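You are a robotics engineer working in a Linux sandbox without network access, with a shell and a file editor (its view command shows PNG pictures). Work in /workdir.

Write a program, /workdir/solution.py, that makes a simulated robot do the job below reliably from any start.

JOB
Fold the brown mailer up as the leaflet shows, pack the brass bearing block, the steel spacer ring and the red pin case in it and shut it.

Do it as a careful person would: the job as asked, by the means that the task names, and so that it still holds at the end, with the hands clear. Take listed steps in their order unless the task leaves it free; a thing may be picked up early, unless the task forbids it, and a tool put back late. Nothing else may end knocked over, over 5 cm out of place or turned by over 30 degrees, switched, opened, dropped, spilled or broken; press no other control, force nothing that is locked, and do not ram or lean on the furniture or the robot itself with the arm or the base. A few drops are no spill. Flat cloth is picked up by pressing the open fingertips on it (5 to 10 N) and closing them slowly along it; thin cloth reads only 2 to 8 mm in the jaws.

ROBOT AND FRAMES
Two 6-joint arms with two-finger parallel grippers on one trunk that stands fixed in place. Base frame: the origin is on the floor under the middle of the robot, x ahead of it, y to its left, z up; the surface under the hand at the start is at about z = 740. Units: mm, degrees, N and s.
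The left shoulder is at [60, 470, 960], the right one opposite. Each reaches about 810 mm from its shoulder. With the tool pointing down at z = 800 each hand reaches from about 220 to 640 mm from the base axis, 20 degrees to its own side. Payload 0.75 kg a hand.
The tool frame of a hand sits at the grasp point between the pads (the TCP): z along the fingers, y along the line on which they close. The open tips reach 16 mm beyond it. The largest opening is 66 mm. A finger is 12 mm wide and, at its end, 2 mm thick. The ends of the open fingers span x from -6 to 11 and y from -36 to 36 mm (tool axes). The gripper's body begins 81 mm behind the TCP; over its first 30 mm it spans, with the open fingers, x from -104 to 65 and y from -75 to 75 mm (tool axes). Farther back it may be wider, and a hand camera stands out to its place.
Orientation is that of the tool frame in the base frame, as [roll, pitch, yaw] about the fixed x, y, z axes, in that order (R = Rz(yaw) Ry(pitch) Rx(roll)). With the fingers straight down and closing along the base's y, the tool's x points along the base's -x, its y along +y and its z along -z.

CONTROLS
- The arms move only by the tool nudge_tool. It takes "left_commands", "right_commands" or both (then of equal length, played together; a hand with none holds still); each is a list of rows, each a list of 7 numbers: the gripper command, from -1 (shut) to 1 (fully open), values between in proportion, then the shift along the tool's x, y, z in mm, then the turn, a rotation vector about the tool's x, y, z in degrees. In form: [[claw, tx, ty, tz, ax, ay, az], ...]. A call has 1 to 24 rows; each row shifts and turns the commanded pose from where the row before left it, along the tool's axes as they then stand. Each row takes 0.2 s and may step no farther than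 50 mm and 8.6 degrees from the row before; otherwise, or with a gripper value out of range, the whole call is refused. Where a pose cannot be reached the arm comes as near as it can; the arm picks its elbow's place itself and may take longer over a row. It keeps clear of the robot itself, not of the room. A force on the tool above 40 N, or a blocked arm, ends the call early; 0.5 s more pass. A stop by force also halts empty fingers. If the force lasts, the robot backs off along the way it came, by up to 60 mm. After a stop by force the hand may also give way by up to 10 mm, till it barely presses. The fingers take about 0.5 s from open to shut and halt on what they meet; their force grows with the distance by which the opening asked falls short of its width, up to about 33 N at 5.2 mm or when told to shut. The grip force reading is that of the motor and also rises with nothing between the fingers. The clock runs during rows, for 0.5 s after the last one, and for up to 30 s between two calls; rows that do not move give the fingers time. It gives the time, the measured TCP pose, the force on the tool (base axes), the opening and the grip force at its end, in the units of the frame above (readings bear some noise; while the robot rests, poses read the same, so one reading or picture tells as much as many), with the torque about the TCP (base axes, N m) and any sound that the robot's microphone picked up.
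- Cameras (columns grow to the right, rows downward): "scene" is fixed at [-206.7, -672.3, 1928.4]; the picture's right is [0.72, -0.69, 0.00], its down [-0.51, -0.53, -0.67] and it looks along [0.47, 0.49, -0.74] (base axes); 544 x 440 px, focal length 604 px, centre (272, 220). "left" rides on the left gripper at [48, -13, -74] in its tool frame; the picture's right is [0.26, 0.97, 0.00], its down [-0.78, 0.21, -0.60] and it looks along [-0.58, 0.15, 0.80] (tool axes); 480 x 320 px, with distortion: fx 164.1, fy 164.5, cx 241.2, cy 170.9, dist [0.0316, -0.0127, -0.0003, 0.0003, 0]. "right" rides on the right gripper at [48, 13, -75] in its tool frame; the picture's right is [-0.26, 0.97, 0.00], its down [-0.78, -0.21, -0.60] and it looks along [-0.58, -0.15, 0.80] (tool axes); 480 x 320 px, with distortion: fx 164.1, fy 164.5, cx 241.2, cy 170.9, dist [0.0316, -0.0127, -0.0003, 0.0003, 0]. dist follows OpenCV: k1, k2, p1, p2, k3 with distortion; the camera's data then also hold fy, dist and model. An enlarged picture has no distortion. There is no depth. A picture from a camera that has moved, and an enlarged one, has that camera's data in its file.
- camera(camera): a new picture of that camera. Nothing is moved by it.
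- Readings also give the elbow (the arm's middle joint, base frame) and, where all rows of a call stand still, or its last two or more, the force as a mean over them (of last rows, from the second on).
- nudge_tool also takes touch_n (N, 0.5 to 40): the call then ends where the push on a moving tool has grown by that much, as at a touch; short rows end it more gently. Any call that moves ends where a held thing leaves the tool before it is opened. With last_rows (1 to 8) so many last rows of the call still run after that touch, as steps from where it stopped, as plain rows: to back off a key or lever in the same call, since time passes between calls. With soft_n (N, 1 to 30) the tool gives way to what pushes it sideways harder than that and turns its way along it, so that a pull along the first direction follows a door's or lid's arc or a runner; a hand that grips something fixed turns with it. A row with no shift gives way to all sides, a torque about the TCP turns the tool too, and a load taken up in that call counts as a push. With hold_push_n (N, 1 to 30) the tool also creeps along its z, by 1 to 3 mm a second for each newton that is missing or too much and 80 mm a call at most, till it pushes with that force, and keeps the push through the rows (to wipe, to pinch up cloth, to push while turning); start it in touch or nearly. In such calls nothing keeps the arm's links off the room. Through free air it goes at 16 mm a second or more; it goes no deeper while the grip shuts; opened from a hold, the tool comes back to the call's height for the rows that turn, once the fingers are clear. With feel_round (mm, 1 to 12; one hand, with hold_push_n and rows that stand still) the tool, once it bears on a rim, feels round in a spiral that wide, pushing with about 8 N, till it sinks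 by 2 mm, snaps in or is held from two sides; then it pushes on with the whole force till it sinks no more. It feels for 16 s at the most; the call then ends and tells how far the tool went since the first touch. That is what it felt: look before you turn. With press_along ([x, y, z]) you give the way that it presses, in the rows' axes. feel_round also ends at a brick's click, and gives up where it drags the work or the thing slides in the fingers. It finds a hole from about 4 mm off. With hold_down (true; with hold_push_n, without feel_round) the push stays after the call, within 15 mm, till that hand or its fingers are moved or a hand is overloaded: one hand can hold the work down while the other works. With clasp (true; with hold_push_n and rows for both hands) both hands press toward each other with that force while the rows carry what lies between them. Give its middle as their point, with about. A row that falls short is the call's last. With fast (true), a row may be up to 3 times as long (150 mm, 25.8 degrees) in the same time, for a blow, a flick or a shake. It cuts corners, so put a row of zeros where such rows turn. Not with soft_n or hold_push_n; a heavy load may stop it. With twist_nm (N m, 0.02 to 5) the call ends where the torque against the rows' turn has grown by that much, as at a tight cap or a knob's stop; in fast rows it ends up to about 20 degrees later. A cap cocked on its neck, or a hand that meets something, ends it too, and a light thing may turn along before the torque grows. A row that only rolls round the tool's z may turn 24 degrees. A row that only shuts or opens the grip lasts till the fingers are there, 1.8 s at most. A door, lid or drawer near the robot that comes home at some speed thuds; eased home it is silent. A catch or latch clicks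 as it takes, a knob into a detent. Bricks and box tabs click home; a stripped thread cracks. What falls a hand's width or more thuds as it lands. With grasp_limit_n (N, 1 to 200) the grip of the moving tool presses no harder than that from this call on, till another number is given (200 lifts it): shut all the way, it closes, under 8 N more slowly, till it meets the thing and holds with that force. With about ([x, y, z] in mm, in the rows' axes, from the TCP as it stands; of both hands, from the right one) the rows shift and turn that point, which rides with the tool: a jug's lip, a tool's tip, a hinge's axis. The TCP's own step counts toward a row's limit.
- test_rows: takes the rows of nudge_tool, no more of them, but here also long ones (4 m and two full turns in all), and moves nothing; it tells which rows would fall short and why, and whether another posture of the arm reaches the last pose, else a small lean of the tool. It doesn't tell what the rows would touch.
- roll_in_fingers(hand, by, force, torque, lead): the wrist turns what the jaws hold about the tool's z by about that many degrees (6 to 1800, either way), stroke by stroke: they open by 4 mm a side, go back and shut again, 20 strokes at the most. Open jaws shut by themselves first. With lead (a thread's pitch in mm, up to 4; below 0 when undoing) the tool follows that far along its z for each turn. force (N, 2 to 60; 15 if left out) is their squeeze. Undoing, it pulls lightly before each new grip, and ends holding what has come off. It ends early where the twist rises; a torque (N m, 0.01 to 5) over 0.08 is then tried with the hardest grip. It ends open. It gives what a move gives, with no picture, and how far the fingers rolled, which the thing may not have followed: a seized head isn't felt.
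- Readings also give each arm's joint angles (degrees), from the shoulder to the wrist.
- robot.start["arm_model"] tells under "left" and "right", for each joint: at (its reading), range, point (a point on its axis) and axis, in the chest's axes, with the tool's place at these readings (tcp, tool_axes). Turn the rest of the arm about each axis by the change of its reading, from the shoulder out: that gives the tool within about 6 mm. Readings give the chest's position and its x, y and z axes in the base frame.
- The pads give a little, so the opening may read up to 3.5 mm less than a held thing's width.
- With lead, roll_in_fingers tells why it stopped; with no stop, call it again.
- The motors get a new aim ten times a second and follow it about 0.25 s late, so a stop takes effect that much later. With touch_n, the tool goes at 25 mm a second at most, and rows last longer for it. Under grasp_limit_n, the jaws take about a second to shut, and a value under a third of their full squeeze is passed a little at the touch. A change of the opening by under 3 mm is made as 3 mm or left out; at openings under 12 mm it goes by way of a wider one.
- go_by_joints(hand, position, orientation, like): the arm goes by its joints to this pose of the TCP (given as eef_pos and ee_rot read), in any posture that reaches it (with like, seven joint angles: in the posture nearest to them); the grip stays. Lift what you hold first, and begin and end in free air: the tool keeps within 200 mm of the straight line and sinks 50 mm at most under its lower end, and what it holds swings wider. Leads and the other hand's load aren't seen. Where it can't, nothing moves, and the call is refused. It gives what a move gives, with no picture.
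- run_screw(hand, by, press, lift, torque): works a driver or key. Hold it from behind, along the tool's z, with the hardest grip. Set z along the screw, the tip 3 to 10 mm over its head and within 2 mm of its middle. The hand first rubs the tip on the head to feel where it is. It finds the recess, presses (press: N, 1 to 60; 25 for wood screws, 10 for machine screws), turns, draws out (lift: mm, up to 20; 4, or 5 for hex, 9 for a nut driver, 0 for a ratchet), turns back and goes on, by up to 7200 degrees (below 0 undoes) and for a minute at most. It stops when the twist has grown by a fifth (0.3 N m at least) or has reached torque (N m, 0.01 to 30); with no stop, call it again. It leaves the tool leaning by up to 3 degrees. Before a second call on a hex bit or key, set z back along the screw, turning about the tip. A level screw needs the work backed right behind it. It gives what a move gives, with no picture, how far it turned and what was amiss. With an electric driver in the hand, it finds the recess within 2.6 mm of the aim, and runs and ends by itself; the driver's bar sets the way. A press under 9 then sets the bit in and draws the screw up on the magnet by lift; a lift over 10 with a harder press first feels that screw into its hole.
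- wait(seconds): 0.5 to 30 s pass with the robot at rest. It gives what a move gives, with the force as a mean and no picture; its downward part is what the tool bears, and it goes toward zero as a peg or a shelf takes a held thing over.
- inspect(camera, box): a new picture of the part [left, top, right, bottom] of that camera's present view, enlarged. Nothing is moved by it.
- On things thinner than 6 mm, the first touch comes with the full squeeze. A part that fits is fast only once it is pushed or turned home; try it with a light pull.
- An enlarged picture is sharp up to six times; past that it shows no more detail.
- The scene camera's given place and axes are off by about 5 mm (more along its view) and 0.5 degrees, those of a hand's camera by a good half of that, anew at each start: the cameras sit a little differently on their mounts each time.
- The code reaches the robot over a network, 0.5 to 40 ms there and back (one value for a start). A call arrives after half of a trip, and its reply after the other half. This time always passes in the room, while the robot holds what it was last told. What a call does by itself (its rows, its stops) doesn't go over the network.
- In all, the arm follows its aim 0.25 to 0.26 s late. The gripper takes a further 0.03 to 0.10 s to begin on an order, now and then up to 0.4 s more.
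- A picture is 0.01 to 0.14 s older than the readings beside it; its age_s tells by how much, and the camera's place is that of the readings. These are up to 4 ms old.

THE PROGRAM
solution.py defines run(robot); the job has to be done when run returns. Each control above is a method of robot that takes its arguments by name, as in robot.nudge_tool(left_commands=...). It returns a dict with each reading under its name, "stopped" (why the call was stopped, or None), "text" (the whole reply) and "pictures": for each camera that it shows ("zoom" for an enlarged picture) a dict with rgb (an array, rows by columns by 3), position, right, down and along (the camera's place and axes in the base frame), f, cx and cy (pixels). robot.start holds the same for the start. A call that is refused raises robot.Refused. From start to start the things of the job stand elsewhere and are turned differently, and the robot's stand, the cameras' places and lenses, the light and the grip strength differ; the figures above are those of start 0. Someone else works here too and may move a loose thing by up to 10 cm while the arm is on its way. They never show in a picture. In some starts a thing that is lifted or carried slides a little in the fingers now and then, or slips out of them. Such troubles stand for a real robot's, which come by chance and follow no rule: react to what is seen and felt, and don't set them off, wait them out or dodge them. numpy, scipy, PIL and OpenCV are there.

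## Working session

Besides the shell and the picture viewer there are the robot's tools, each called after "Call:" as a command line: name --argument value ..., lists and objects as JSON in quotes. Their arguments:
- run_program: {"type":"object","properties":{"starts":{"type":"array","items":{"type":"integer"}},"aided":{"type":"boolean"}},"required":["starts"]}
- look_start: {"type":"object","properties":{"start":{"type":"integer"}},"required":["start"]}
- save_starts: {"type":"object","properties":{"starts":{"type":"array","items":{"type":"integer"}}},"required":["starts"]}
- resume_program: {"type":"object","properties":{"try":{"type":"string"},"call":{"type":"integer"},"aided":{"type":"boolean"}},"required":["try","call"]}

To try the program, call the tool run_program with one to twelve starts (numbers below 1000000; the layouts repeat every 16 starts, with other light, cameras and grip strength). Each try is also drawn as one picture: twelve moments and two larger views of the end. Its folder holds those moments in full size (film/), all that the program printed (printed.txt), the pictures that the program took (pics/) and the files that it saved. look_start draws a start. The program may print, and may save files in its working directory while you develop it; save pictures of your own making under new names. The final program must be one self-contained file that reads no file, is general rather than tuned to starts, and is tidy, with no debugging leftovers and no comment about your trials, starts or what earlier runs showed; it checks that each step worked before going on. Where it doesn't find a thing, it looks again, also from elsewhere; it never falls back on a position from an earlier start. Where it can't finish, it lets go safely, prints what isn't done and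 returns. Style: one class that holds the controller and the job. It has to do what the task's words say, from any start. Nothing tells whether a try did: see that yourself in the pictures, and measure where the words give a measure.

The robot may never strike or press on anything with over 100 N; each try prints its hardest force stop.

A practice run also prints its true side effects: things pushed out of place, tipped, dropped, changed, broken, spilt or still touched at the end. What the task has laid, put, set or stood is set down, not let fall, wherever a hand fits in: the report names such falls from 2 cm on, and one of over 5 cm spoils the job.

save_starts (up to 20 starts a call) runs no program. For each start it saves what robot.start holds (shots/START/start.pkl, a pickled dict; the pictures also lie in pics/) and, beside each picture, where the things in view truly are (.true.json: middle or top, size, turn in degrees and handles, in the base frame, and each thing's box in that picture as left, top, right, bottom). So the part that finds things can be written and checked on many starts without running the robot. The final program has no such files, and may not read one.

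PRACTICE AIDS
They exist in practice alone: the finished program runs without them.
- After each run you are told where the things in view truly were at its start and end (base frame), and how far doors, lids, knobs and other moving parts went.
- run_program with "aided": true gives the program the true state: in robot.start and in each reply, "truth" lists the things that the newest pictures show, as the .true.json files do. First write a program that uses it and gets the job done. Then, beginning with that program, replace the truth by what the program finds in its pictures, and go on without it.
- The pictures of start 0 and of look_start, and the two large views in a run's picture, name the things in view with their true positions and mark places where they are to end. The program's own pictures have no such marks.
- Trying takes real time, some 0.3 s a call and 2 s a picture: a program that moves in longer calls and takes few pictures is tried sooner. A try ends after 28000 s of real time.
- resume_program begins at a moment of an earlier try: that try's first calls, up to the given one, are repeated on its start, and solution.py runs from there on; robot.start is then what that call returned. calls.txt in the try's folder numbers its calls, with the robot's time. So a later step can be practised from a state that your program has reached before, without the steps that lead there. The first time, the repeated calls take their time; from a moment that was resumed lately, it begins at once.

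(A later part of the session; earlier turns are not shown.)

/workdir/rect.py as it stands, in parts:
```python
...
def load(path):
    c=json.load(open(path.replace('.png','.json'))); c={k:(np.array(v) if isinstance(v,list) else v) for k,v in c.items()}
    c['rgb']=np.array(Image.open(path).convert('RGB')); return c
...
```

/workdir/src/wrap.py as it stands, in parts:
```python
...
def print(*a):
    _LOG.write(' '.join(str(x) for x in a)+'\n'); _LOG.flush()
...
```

```bash
cd /workdir; cat src/d_job.py; cat src/wrap.py; cat build.py; cat last.sh; cat dev/x3.py; cat dev/x4.py
```

```text
    # ------------------------------------------------------- basic handlings

    def standby(self, hand):
        """The pose, beside and above the mailer, from which a hand's camera looks at it."""
        centre = frame(origin=(np.clip(self.shape["x"], 310, 430), self.shape["y"], TABLE))
        return self.pose(hand, (20, 280, 200), 90, 60, 0, centre)

    def reach(self, poses, grip):
        """Go to poses by way of the standby places, where the hands have room to turn."""
        places = {hand: self.standby(hand)[:3, 3] for hand in poses}
        self.move({hand: frame(self.aim[hand][:3, :3], place) for hand, place in places.items()}, mm=42)
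        self.travel({hand: frame(poses[hand][:3, :3], place) for hand, place in places.items()}, dict.fromkeys(poses, grip))
        self.move(poses, mm=42)

    def retire(self, *hands):
        self.reach({hand: self.standby(hand) for hand in hands}, 66)

    def look(self, **spreads):
        """Stand back and measure the mailer's place and the named hinges."""
        self.retire(*HANDS)
        return self.glance(*HANDS, **spreads)

    def glance(self, *hands, **spreads):
        """Measure the mailer from where the hands are."""
        return self.fit_mailer([self.view("scene", carry(self.box, (60, 0, 30)))] + [self.view(hand) for hand in hands], **spreads)

    def survey(self):
        """Find the flat blank, and use it to gauge the arms and the cameras."""
        for hand in HANDS:
            self.swing(hand, self.pose(hand, (320, 480, 1020), 90, 90, 90, np.eye(4)))
        found = self.search_blank(self.view("scene"))
        if not found:
            raise Trouble("the blank is not to be seen")
        self.shape.update(found)
        views = [self.view("scene", carry(self.box, (80, 0, 0)), 310)]
        self.fit_mailer(views)
        centre = frame(origin=(max(self.shape["x"], 290), self.shape["y"], TABLE))
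        for stance in (((70, 210, 170), 90, 81, 90), ((160, 150, 120), 60, 39, 110), ((30, 210, 110), 90, 39, 90),
                       ((90, 170, 130), 90, 57, 0), ((70, 150, 140), 153, 64, -106)):
            self.move({hand: self.pose(hand, *stance, centre) for hand in HANDS}, rest=1)
            views += [self.view(hand) for hand in HANDS]
        self.calibrate(views)

    def resting(self, hand, pose, height):
        """A pose shifted up or down till the fingertips' lowest corner is at a height over the table."""
        half = self.grip[hand] / 2 + 1.5
        lowest = carry(pose, [(x, y, 0) for x in (-5, 5) for y in (-half, half)])[:, 2].min()
        return frame(origin=(TABLE + height - lowest) * Z) @ pose

    def lower_tip(self, hand, *stance):
        """The pose with the lower of the open fingers' tips at a point."""
        pose = self.pose(hand, *stance)
        return pose @ frame(origin=34 * np.sign(pose[2, 1]) * Y)

    def hold(self, hand, x, y, elevation, roll, press=12, above=70):
        """Press the mailer down with the shut fingertips, from the hand's own side."""
        self.grip[hand] = 0
        pose = self.pose(hand, (x, y, 0), 90, elevation, roll)
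        self.reach({hand: self.resting(hand, pose, CARD + above)}, 0)
        self.move({hand: self.resting(hand, pose, CARD + 8)})
        self.move({hand: self.resting(hand, pose, CARD - 0.5)}, mm=5)
        for _ in range(4):
            spot = frame(origin=(self.where(hand) - self.aim[hand])[2, 3] * Z) @ self.aim[hand]
            self.move({hand: spot}, pushes={hand: -press * Z})
            if (spot - self.where(hand))[2, 3] < 0.15 * press:
                break

    def pry(self, hand, hinge, azimuth, radius, angle, force, roll, above=60):
        """Break the crease of a flap that lies flat: press a pad on its edge and lift it by friction."""
        def at(reach, angle, height=0):
            return self.lower_tip(hand, hinge + reach * way(azimuth, angle) + height * Z, azimuth, 78, roll)

        def inward(angle):
            return -way(azimuth, angle, SIDE[hand])

        def press(path, forces, mm):
            against = [bearing - 0.7 * np.multiply(force, (1, 1, 0)) for force in forces]
            self.move({hand: path, holder: self.aim[holder]}, pushes={hand: forces, holder: against}, mm=mm)

        holder = OTHER[hand]
        bearing = self.push[holder][2] * Z
        self.reach({hand: at(radius + 16, 0, above)}, 66)
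        self.move({hand: at(radius + 13, 0, 7)})
        self.settle(hand, within=2)
        press([at(radius + 13, 0, -1), at(radius - 2, 0, -1), at(radius - 2, 0)],
              [-3 * Z, -2 * Z + 4 * inward(0), -Z + force * inward(0)], 3.5)
        self.show('edge', *HANDS)
        angles = np.linspace(0, angle, 6)[1:]
        press([at(radius - 2, a) for a in angles], [1.5 * Z + force * inward(a) for a in angles], 4)
        self.show('pried', *HANDS)
        press([at(radius, angle), at(radius + 20, angle - 4)], np.zeros((2, 3)), 32)

    def let_go(self, *hands, height=60):
        self.move({hand: [self.aim[hand], self.shifted(hand, height * Z)] for hand in hands})

    def withdraw(self, hand, distance):
        """Ease off, and draw a hand back along its fingers."""
        self.move({hand: [self.aim[hand], self.shifted(hand, 6 * Z), self.shifted(hand, 6 * Z) @ frame(origin=-distance * Z)]})

    def slide(self, x, y, yaw):
        """Slide the flat blank to a place, caged by shut fingertips in the notches between back ears and wings."""
        def poses(along, across, height):
            return {hand: self.resting(hand, self.pose(hand, (along, across, 0), 80, 73, 10), height) for hand in HANDS}

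        self.grip = dict.fromkeys(HANDS, 0)
        self.travel(poses(148, 138, 60))
        self.move(poses(148, 138, 8))
        self.settle(*HANDS, within=1.5)
        self.move(poses(148, 138, -1), mm=4)
        self.move(poses(142.5, 113, -1), mm=5)
        self.show('in', *HANDS)
        start = dict(self.shape)
        for share in np.linspace(0, 1, 5)[1:]:
            self.shape.update(x=start["x"] + min(1, 2 * share) * (x - start["x"]), y=start["y"] + share * (y - start["y"]),
                              yaw=start["yaw"] + share * (yaw - start["yaw"]))
            self.move(poses(142.5, 113, -1), mm=10, degrees=3)
        self.move({hand: [poses(145, 125, 4)[hand], poses(146, 132, 60)[hand]] for hand in HANDS})

    # ------------------------------------------------------------------- job

    def raise_back(self):
        """Lift the back wall by the left wing, take hold of the lid and bend the wall right over, so that it stays up."""
        def arc(angle):
            return self.box @ folded("back", angle)

        def under(y, z, elevation, angle=0):
            return arc(angle) @ np.linalg.inv(self.box) @ self.lower_tip("left", (218, y, z), 90, elevation, -90)

        def pinch(angle, y=80):
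            return self.pose("left", (214, y, CARD / 2), 80, 0, -90, arc(angle))

        self.hold("right", 215, 5, 60, 90)
        self.pry("left", np.array([218, 97.3, 0]), 90, 63.7, 33, 7.5, 90)
        self.let_go(*HANDS, height=40)
        self.hold("right", -12, 94, 44, 90, above=30)
        self.travel({"left": under(185, 90, 50)})
        self.move({"left": under(185, 40, 38)})
        self.glance("left", **{"left wing": 8})
        self.move({"left": [under(172, 6, 38), under(155, 4.5, 38), under(124, 4.5, 38)]}, mm=8)
        self.move({"left": [under(120, -1, 34, 8), under(105, -1, 25, 16), under(90, -1, 15, 28)]}, mm=12)
        self.show('28', *HANDS)
        self.move({"left": [under(80, -1, 8, 40)] + [pinch(angle) for angle in (65, 85, 103)]})
        self.move({}, {"left": 0}, rest=5, grasp_limit_n=15)
        self.show('pinch', *HANDS)
        self.move({"left": [pinch(90), pinch(76)]})
        self.withdraw("right", 130)
        self.shape.update(x=470, y=15, yaw=6)
        self.move({"left": pinch(76)}, mm=16)
        self.shape.update(x=470)
        self.move({"left": [pinch(angle) for angle in (85, 100, 115, 130, 147)]})
        self.show('147', 'left')
        self.call("wait", seconds=7)
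        self.move({"left": [pinch(angle) for angle in (130, 115, 100, 82)]})
        self.move({}, {"left": 50}, rest=2, grasp_limit_n=200)
        self.move({"left": pinch(82, 200)})
        self.shape.update(back=80, x=460, y=5, yaw=0)

    def raise_front(self):
        """Lift the front wall by its edge and bend it right over the floor, so that it stays nearly upright."""
        def at(x, z, elevation):
            return self.lower_tip("left", (x, 30, z), 180, elevation, -90)

        def on_arc(angle, radius, elevation):
            x, _, z = carry(folded("front", angle), (-66.5 - radius, 0, -2))
            return at(x, z, elevation)

        self.hold("right", -8, 38, 65, 0, press=16, above=90)
        self.glance("left")
        self.pry("left", np.array([-66.5, 15, 0]), 180, 73.3, 36, 10, -90, above=110)
        self.move({"left": at(-148, 30, 53)})
        self.let_go("right", height=40)
        self.hold("right", 28, 94, 44, 90, above=40)
        self.glance("left", front=8)
        if self.shape["front"] < 5:
            raise Trouble("the front wall did not come up")
        self.move({"left": [at(-146, 4.5, 52), at(-122, 4.5, 48)]}, mm=8)
        self.show('scoop', *HANDS)
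        sweep = ((25, 54, 47), (50, 54, 50), (80, 54, 55), (110, 54, 58), (130, 54, 62), (150, 54, 62))
        self.move({"left": [on_arc(*step) for step in sweep]}, mm=9, pushes={"left": [1.5 * way(0, 90 - step[0]) for step in sweep]})
        self.show('148', *HANDS)
        self.call("wait", seconds=14)
        self.move({"left": [on_arc(120, 54, 60), on_arc(90, 54, 55), on_arc(62, 58, 55), on_arc(55, 130, 70)]}, mm=16)
        self.withdraw("right", 130)
        self.shape["front"] = 80

    def on_front(self, hand, angle, radius=54):
        """The pose in which a hand pinches the front wall from above, with the wall at an angle."""
        return self.pose(hand, (-66.5 - radius, 52, CARD / 2), 152, 0, 90, self.box @ folded("front", angle))

    def clamp_front(self, hand, angle=85, **place):
        """Pinch the front wall, draw the mailer to a place, and bear down on it to steady it for the other hand."""
        self.reach({hand: self.on_front(hand, self.shape["front"], 150)}, 40)
        self.move({hand: self.on_front(hand, self.shape["front"])}, mm=20)
        self.move({}, {hand: 0}, rest=4, grasp_limit_n=20)
        self.shape.update(place)
        self.move({hand: self.on_front(hand, angle)}, mm=12, degrees=3)
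        self.move({hand: self.aim[hand]}, pushes={hand: -9 * Z})
        self.shape["front"] = angle
        self.show('clamp', hand)

    def on_lid(self, hand, angle, y=80):
        """The pose in which a hand pinches the lid across its wing, with the back wall at an angle."""
        return self.pose(hand, (214, y, CARD / 2), 80, 0, -90, self.box @ folded("back", angle))

    def clamp_lid(self, hand):
        """Pinch the lid and bear down on it, to steady the mailer and its back wall."""
        self.reach({hand: self.on_lid(hand, self.shape["back"], 200)}, 50)
        self.move({hand: self.on_lid(hand, self.shape["back"])}, mm=24)
        self.move({}, {hand: 0}, rest=5, grasp_limit_n=15)
        angles = np.linspace(self.shape["back"], 91, 4)
        self.move({hand: [self.on_lid(hand, angle) for angle in angles]}, pushes={hand: [-6 * way(0, angle) for angle in angles]}, mm=10)
        self.show('lid', hand)

    def release(self, hand, opening, *path):
        """Open a hand before it eases off, and take it away."""
        bearing = self.push[hand] @ self.box[:3, :3]
        self.move({hand: [self.aim[hand]] * 3 + list(path)}, {hand: opening}, pushes={hand: [bearing] * 2 + [0 * Z] * (1 + len(path))})

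    def unclamp_lid(self, hand):
        self.release(hand, 50, self.on_lid(hand, 87, 200))

    def unclamp(self, hand):
        self.release(hand, 32, self.shifted(hand, (-12, 0, 90)))

    def fold_ear(self, hand, end):
        """Bend an ear right round into the box and keep it there, so that it stays nearly square."""
        e = {"front": -1, "back": 1}[end]

        def on_arc(angle, radius=44, rise=0):
            point = carry(folded(f"left {end} ear", self.shape[end] + 3, angle), (79 * e, 104.8 + radius, -5)) + rise * Z
            share = np.clip(angle / 143, 0, 1)
            return self.pose(hand, point, 90 - e * (18 - 30 * share), 44, 35 * share - 132)

        self.reach({hand: on_arc(-10, 120, 60)}, 0)
        self.move({hand: [on_arc(-15, 85), on_arc(-22, 48)]})
        self.move({hand: [on_arc(angle) for angle in (10, 40, 70, 100, 125, 141 - 5 * e)]}, mm=12)
        self.show(end + ' ear', hand)
        self.call("wait", seconds=6)
        self.move({hand: [on_arc(120), on_arc(85), on_arc(55, 60), on_arc(25, 110, 50)]})
        self.shape[f"{hand} {end} ear"] = 78

    def side_pose(self, hand, y, z, elevation, finger, x=-10):
        """A pose for work on a side wall, leaning away from the lid, with the outer (1) or inner (-1) fingertip at a point."""
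        lean = turn(Y, -20 * min(1, elevation / 90), np.array([x, 0, z]))
        pose = self.pose(hand, (x, y, z), 90, elevation, 90, self.box @ lean)
        return pose @ frame(origin=finger * np.sign(pose[:3, 1] @ self.box[:3, :3] @ way(270, 90 - elevation, SIDE[hand])) * Y)

    def raise_side(self, hand):
        """Lift a side flap by its end and stand it up against the ears."""
        def on_arc(angle, radius):
            return self.side_pose(hand, *carry(folded("left outer", angle), (0, 108.3 + radius, -1))[1:], 38, 34)

        self.pry(hand, np.array([-20, 108.3, 0]), 90, 151, 36, 5, 90)
        self.move({hand: [self.side_pose(hand, 290, 70, 55, 34), self.side_pose(hand, 285, 30, 38, 34)]})
        self.glance(hand, **{hand + " outer": 8, hand + " top": 4})
        self.move({hand: [self.side_pose(hand, y, z, 38, 34) for y, z in ((272, 6), (255, 4.5), (226, 4.5))]}, mm=10)
        self.show('scoop', hand)
        self.move({hand: [on_arc(angle, 118) for angle in (20, 40, 60, 80, 100)]}, mm=16)
        self.show('up', hand)
        self.call("wait", seconds=3)
        self.move({hand: [on_arc(75, 118), on_arc(50, 120), on_arc(30, 130), on_arc(25, 195)]})
        self.shape[hand + " outer"] = 48

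    def bend_side(self, hand):
        """Push the side flap up again and bend its inner wall level across the ears."""
        def on_inner(outer, fold, radius, elevation, off=2):
            point = carry(folded("left inner", outer, min(fold, 90), max(fold - 90, 0)), (0, 188.1 + radius, -off))
            return self.side_pose(hand, *point[1:], elevation, -34)

        outer, fold = self.shape[hand + " outer"], self.shape[hand + " top"] + self.shape[hand + " inner"]
        self.move({hand: [on_inner(outer, fold, 110, 50, 25), on_inner(outer, fold, 35, 50, 22)]}, {hand: 66})
        self.move({hand: [on_inner((outer + 92) / 2, fold, 30, 52), on_inner(92, fold + 10, 26, 60),
                          on_inner(92, 50, 23, 72), on_inner(92, 80, 22, 84)]}, mm=14)
        self.shape.update({hand + " outer": 90, hand + " top": 42, hand + " inner": 38, hand + " front ear": 90, hand + " back ear": 90})
        self.peek('scene'); self.show('flat', hand)

    def close_side(self, hand):
        """Roll the inner wall down with one finger while the other backs the outer wall, and work its tabs into their slots.

        With the double wall squeezed, tilting the hand inward draws the inner wall down.
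        """
        roll = ((83, 70, 84, 50), (84, 60, 84, 42), (85, 48, 86, 35), (87, 36, 93, 31), (93, 27, 101, 27))
        clicks = self.clicks
        self.move({hand: [self.side_pose(hand, y, z, elevation, -opening / 2) for y, z, elevation, opening in roll]},
                  {hand: [step[3] for step in roll]}, mm=5, grasp_limit_n=200)
        self.peek('scene'); self.show('rolled', hand)
        self.move({hand: self.side_pose(hand, 108, 27, 102, 0)}, {hand: 0}, mm=2, rest=4)
        self.peek('scene'); self.show('squeezed', hand)
        for _ in range(4):
            if self.clicks > clicks:
                break
            self.move({hand: self.side_pose(hand, 104, 27, 86, 0)}, degrees=3)
            self.peek('scene'); self.show('back', hand)
            self.move({hand: [self.side_pose(hand, 107, 27, 99, 0), self.side_pose(hand, 113, 27, 108, 0)]},
                      pushes={hand: -5 * Z}, degrees=2)
            self.peek('scene'); self.show('sheared', hand)
        if self.clicks == clicks:
            raise Trouble(f"the {hand} tabs did not click home")
        self.move({}, {hand: 45}, rest=1)
        self.move({hand: [self.side_pose(hand, 105, 40, 92, 0), self.side_pose(hand, 105, 110, 88, 0)]})
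        self.shape.update({f"{hand} {name}": 90 for name in ("outer", "top", "inner", "front ear", "back ear")}, front=88, back=90)

    def clamp_side(self, hand):
        """Pinch a finished side wall and bear down on it."""
        self.reach({hand: self.side_pose(hand, 105, 110, 88, 0)}, 45)
        self.move({hand: self.side_pose(hand, 105, 40, 90, 0)})
        self.move({}, {hand: 0}, rest=3, grasp_limit_n=200)
        self.move({hand: self.where(hand)}, pushes={hand: -10 * Z})

    def seat_sides(self):
        """Press both side walls down, so that their tabs go all the way in."""
        def poses(y, z):
            return {hand: self.pose(hand, (-10, y, z), 90, 35, 90) for hand in HANDS}

        self.reach(poses(100, 105), 0)
        self.move(poses(100, 79), mm=8)
        self.move(poses(100, 75), pushes=dict.fromkeys(HANDS, -13 * Z), rest=2)
        self.peek('scene'); self.show('seat', *HANDS)
        self.move({hand: [poses(100, 78)[hand], poses(110, 115)[hand]] for hand in HANDS})

import pickle, sys, traceback
np.set_printoptions(precision=1,suppress=True,linewidth=250)
_LOG=open('log.txt','w') if not REPLICA else sys.stdout
def print(*a):
    _LOG.write(' '.join(str(x) for x in a)+'\n'); _LOG.flush()
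TRUE={'front wall':'front','back wall':'back','lid':'lid','tuck flap':'tuck'}
SHORT={'front':'F','back':'B','lid':'lid','tuck':'tk'}
for _s in HANDS:
    for _n,_m,_k in (('outer wall','outer','O'),('wall top','top','T'),('inner wall','inner','I'),('front ear','front ear','fe'),('back ear','back ear','be'),('lid wing','wing','w')):
        TRUE[_s+' '+_n]=_s+' '+_m; SHORT[_s+' '+_m]=_s[0]+_k
class Dev(Packer):
    VERB=1; clicks=0
    def __init__(s,robot):
        key=(round(robot.start.get('time',-1),1),)+tuple(np.round(robot.start.get('left_eef_pos',[0])))
        s.marks={}; s.views=[]
        if STATES:
            k=min(STATES,key=lambda k:np.abs(np.array(k[1:])-key[1:]).sum()+abs(k[0]-key[0])); s.__dict__.update(pickle.loads(STATES[k])); s.robot=robot; s.now=robot.start
            s.overview['rgb']=np.zeros(s.overview['rgb'],np.uint8)
            if 'push' not in s.__dict__: s.push={h:np.zeros(3) for h in HANDS}; s.strain={h:np.zeros(6) for h in HANDS}
        else:
            s.n=0; s.true={}; s.things={}; s.tch={}; s.tilt=0; s.miss=0; s.stage='start'; super().__init__(robot); s.note(robot.start)
    def note(s,r):
        for k,v in r.get('touched',{}).items():
            if '_fing' not in k[0] or k[1].startswith(('left_','right_')):
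                if s.__dict__.setdefault('hits',{}).get(k,-9)<s.n-4: print('   HIT',s.n,s.caller(),k,round(v,1))
                s.hits[k]=s.n
            else: s.tch[k]=max(v,s.tch.get(k,0))
        for t in r.get('truth') or []:
            n=t['name']
            if n=='brown mailer': s.true.update(x=t['centre'][0],y=t['centre'][1],yaw=(t['yaw']+90+180)%360-180); s.tilt=t['tilt']; s.lift=t['centre'][2]-741.4
            elif n.startswith('brown mailer ') and 'now' in t: s.true[TRUE[n[13:]]]=t['now']
            elif 'centre' in t: s.things[n]=t
        if r.get('stopped'): print('STOPPED',r['stopped'][:150])
        if s.VERB>2 and 'left_eef_pos' in r: print('TEXT',{k:v for k,v in r.items() if not k.startswith(('left_','right_','truth','pictures','chest','text'))},r['text'][:r['text'].find('left_eef_pos')][:600])
        for k in r:
            if not k.startswith(('left_','right_','truth','pictures','chest','text','time','stopped','touched','arm_model','taken')) and 'times;' not in k and 'joints allow' not in k: print('   NOTE',s.n,k,str(r[k])[:150])
    def caller(s): return '>'.join(f'{f.name}:{f.lineno}' for f in traceback.extract_stack()[:-3] if f.name not in ('<module>','run','runsim','experiment','move','call','note'))
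    def note_miss(s,hand,miss): s.miss=max(s.miss,miss)
    def call(s,c,**a):
        r=super().call(c,**a); s.n+=1; s.note(r); return r
    def mark(s,name):
        s.call('wait',seconds=.5); s.stage=name
        if REPLICA: print('MARK',name,s.n); return
        d={k:v for k,v in s.__dict__.items() if k not in ('robot','marks','now','views')}; d['overview']=dict(d['overview'],rgb=d['overview']['rgb'].shape)
        s.marks[name]=(s.n,(round(s.now['time'],1),)+tuple(float(v) for v in np.round(s.now['left_eef_pos'])),pickle.dumps(d)); pickle.dump(s.marks,open('marks.pkl','wb')); print('MARK',name,s.n,'t',s.now['time'])
    def fmt(s,d,every=False):
        old=s.__dict__.setdefault('shown',{}); ks=[k for k in HINGES if abs(d.get(k,0)-(0 if every else old.get(k,0)))>1.5]; old.update({k:d.get(k,0) for k in ks})
        return ' '.join(f'{SHORT[k]}{d[k]:.0f}' for k in ks)
    def show(s,tag,*hands):
        o=f'{s.n:3d} {tag:9s}'; B=np.linalg.inv(s.box)
        for h in hands:
            p=carry(B,s.where(h)[:3,3]); o+=f" {h[0]}{p.round().astype(int)} e{p-carry(B,s.aim[h][:3,3])} f{np.round(B[:3,:3]@s.now[h+'_contact_force']).astype(int)} g{s.now[h+'_grip_width']:.0f}".replace('  ',' ').replace('[ ','[')
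            if s.VERB>1: o+=f" q{s.read_angles(h).round().astype(int)}".replace('  ',' ').replace('  ',' ').replace('[ ','[')
        if 'x' in s.true:
            c=carry(B,[s.true['x'],s.true['y'],0]); o+=f" box({c[0]:.0f},{c[1]:.0f},{s.true['yaw']-s.shape['yaw']:.0f})"+(f' tilt{s.tilt:.0f}' if s.tilt>1.5 else '')+' '+s.fmt(s.true,tag=='all')
        if s.miss>1: o+=f' MISS{s.miss:.0f}'
        if s.tch and s.VERB>1: o+='\n        '+' '.join(f"{k[0][0]}{k[0][k[0].find('_'):]}>{k[1]}:{v:.1f}" for k,v in s.tch.items())
        s.tch={}; s.miss=0; print(o)
    def snap(s,half=200,at=(0,0,40)):
        if not REPLICA: s.view('scene',carry(s.box,at),half)
    def peek(s,*cams):
        if not REPLICA:
            for c in cams: s.call('camera',camera=c)
    def fit_mailer(s,views,**k):
        d=super().fit_mailer(views,**k)
        print(f'{s.n:3d} fit',' '.join(f"{SHORT.get(n,n)} {s.shape[n]:.0f}({s.shape[n]-s.true.get(n,np.nan):+.0f}~{d[n]:.0f})" for n in d)); return d
    if REPLICA:
        def survey(s):
            s.shape.update(s.true)
            for h in HANDS: s.swing(h,s.standby(h))
        def glance(s,*a,**k): s.shape.update(s.true); return {n:.1 for n in s.shape}
        def look(s,*a,**k):
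            s.retire(*HANDS); s.shape.update(s.true); return {n:.1 for n in s.shape}
def run(robot):
    b=Dev(robot)
    try: experiment(b)
    except Exception: print(traceback.format_exc()[-900:])
    print('time',b.now['time'])
    return b if REPLICA else None
import sys,pickle,glob
PARTS=sorted(glob.glob('src/[a-y]_*.py'))
def source(exp,states=None,replica=False):
    return ''.join(open(p).read() for p in PARTS)+f'\nSTATES={states!r}\nREPLICA={replica}\n'+open('src/wrap.py').read()+open(exp).read()
if __name__=='__main__':
    st={}
    for a in sys.argv[2:]:
        r,m=a.split(':')
        for d in sorted(glob.glob(f'runs/{r}*')):
            M=pickle.load(open(d+'/marks.pkl','rb'))
            if m in M: n,k,blob=M[m]; st[k]=blob; print(d[5:],'call',n)
    open('solution.py','w').write(source(sys.argv[1],st or None))
n=$(ls runs | sort | tail -1 | cut -c1-3)
for d in runs/${n}_*; do echo "== $d"; cat $d/log.txt $d/printed.txt | cut -c1-240 | tail -${3:-200}; done
python3 sheet.py pics/a.png ${1:-3} $(for d in runs/${n}_*; do ls $d/pics/*.png | grep -v /000_ | tail -${2:-9}; done) 2>/dev/null
def experiment(b):
    b.peek('scene')
    if b.stage<'B' or b.stage=='start': b.raise_back(); b.show('done',*HANDS); b.look(back=8,lid=5); b.mark('B')
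    if b.stage<'D': b.raise_front(); b.look(front=8,back=4); b.mark('D')
    if b.stage<'E':
      for h in ('right','left'):
        b.clamp_front(OTHER[h],x=450,y=0,yaw=0); b.glance(h,front=4)
        for e in ('front','back'): b.fold_ear(h,e); b.show('done')
        if h=='right': b.unclamp('left'); b.retire('left')
        b.retire(h); b.glance(h,front=5,back=5,**{h+' front ear':10,h+' back ear':10})
      b.mark('E')
    if b.stage<'F': b.raise_side('left'); b.glance('left',**{'left outer':10,'left top':8}); b.mark('F')
    if b.stage<'G':
        b.bend_side('left'); b.unclamp('right'); b.retire('right'); b.glance('right',back=5,front=4); b.show('all'); b.clamp_lid('right'); b.mark('G')
    if b.stage<'H':
        b.close_side('left'); b.unclamp_lid('right'); b.retire('right'); b.glance('right',back=5,front=5); b.show('all'); b.mark('H')
    if b.stage<'I':
        b.raise_side('right'); b.glance('right',**{'right outer':10,'right top':8}); b.bend_side('right'); b.close_side('right')
        for h in HANDS: b.unclamp(h)
        b.look(back=5,front=5); b.show('all'); b.mark('I')
def experiment(b):
    b.peek('scene'); b.VERB=2
    b.close_side('right'); b.retire('right'); b.show('x','left')
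    b.release('left',40,b.shifted('left',80*Z))
    b.look(front=3,back=3); b.seat_sides(); b.look(front=3,back=3); b.show('all'); b.VERB=1; b.mark('J')
```

```bash
cd /workdir; ls; ls shots | tr '\n' ' '; cat an9.py; python3 - <<'E'
import pickle
s=pickle.load(open('shots/0/start.pkl','rb'))
import json,glob
for f in glob.glob('shots/0/pics/*scene*.true.json'):
    for t in json.load(open(f)):
        if 'mailer ' not in t['name']: print(t)
E
```

```text
an1.py
an10.py
an2.pkl
an2.py
an3.py
an4.py
an5.py
an6.py
an7.py
an8.py
an9.py
build.py
clr.py
cmd92.py
dev
geo.py
ik.py
kin.py
last.sh
pics
rect.py
rs.py
rs2.py
runs
sheet.py
shots
sim.py
solution.py
src
st
start0
t.py
t1.py
t_cal.py
0 1 10 11 12 13 14 15 2 3 4 5 6 7 8 9 import pickle,numpy as np,cv2
ims=[]
for s in range(16):
    st=pickle.load(open(f'shots/{s}/start.pkl','rb')); p=st['pictures']['scene']
    xs=np.arange(900,100,-4.); ys=np.arange(750,-750,-4.)
    G=np.stack(np.broadcast_arrays(xs[:,None],ys[None],740.),-1)-p['position']
    u=p['cx']+p['f']*(G@p['right'])/(G@p['along']); v=p['cy']+p['f']*(G@p['down'])/(G@p['along'])
    im=cv2.remap(np.asarray(p['rgb'],np.uint8),(u-.5).astype('f'),(v-.5).astype('f'),1)
    im=np.clip(im*(110/im[60:140,100:280].mean()),0,255).astype(np.uint8)
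    for y in (-500,500): im[:,int((750-y)/4)]=255
    for x in (300,600): im[int((900-x)/4)]=255
    ims.append(im)
cv2.imwrite('pics/a.png',np.vstack([np.hstack(ims[i:i+4]) for i in range(0,16,4)])[...,::-1])Traceback (most recent call last):
  File "<stdin>", line 6, in <module>
TypeError: string indices must be integers, not 'str'
```

```bash
cd /workdir; python3 an9.py; python3 - <<'E'
import pickle,json,glob
import numpy as np
for s in range(16):
  for f in glob.glob(f'shots/{s}/pics/*scene*.true.json'):
    J=json.load(open(f)); T=J if isinstance(J,list) else next(v for v in J.values() if isinstance(v,list))
    if s==0: print([t for t in T if 'mailer ' not in t['name']])
    print(s,' | '.join(f"{t['name'][:9]} {t['centre'][0]:.0f},{t['centre'][1]:.0f},{t['yaw']:.0f}" for t in T if 'mailer ' not in t['name'] and 'centre' in t))
E
```

```text
[{'name': 'brown mailer', 'centre': [324.0, 143.0, 741.0], 'size': [216.0, 133.0, 3.0], 'yaw': -124.0, 'tilt': 0, 'foot_top_z': [740.0, 743.0], 'box': [175, 226, 236, 299]}, {'name': 'brass bearing block', 'centre': [541.0, -389.0, 748.0], 'size': [70.0, 34.0, 16.0], 'yaw': 105.0, 'tilt': 0, 'foot_top_z': [740.0, 756.0], 'box': [414, 329, 448, 355]}, {'name': 'steel spacer ring', 'centre': [658.0, 450.0, 748.0], 'size': [50.0, 50.0, 16.0], 'yaw': 159.0, 'tilt': 0, 'foot_top_z': [740.0, 756.0], 'box': [218, 135, 235, 149]}, {'name': 'red pin case', 'centre': [645.0, 238.0, 749.0], 'size': [92.0, 18.0, 18.0], 'yaw': -63.0, 'tilt': 0, 'foot_top_z': [740.0, 758.0], 'box': [259, 172, 288, 187]}]
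0 brown mai 324,143,-124 | brass bea 541,-389,105 | steel spa 658,450,159 | red pin c 645,238,-63
1 brown mai 312,-20,-117 | brass bea 464,-342,156 | steel spa 529,169,120 | red pin c 362,301,-96
2 brown mai 292,-37,-118 | brass bea 581,-330,175 | steel spa 439,245,-135 | red pin c 506,344,64
3 brown mai 302,-67,-84 | brass bea 427,-286,-148 | steel spa 440,223,-63 | red pin c 658,313,143
4 brown mai 270,2,-77 | brass bea 349,-355,102 | steel spa 420,278,-100 | red pin c 428,399,162
5 brown mai 300,20,-103 | brass bea 579,-313,-106 | steel spa 508,331,115 | red pin c 579,226,107
6 brown mai 290,65,-74 | brass bea 598,-228,-108 | steel spa 516,303,52 | red pin c 330,385,-169
7 brown mai 273,-67,-94 | brass bea 398,-409,-21 | steel spa 375,348,83 | red pin c 524,370,-155
8 brown mai 288,120,-124 | brass bea 440,-244,-80 | steel spa 519,308,-100 | red pin c 529,464,-14
9 brown mai 239,14,-99 | brass bea 422,-299,-86 | steel spa 438,245,109 | red pin c 574,275,143
10 brown mai 310,34,-126 | brass bea 580,-323,9 | steel spa 387,333,88 | red pin c 594,329,-83
11 brown mai 305,45,-92 | brass bea 540,-294,-170 | steel spa 427,271,80 | red pin c 559,289,139
12 brown mai 288,14,-64 | brass bea 637,-364,38 | steel spa 700,220,75 | red pin c 548,296,180
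13 brown mai 296,87,-106 | brass bea 647,-284,22 | steel spa 267,323,-50 | red pin c 517,284,82
14 brown mai 320,-9,-92 | brass bea 547,-320,101 | steel spa 512,187,-93 | red pin c 531,311,82
15 brown mai 274,1,-114 | brass bea 569,-214,-145 | steel spa 520,371,-120 | red pin c 541,213,-148
```

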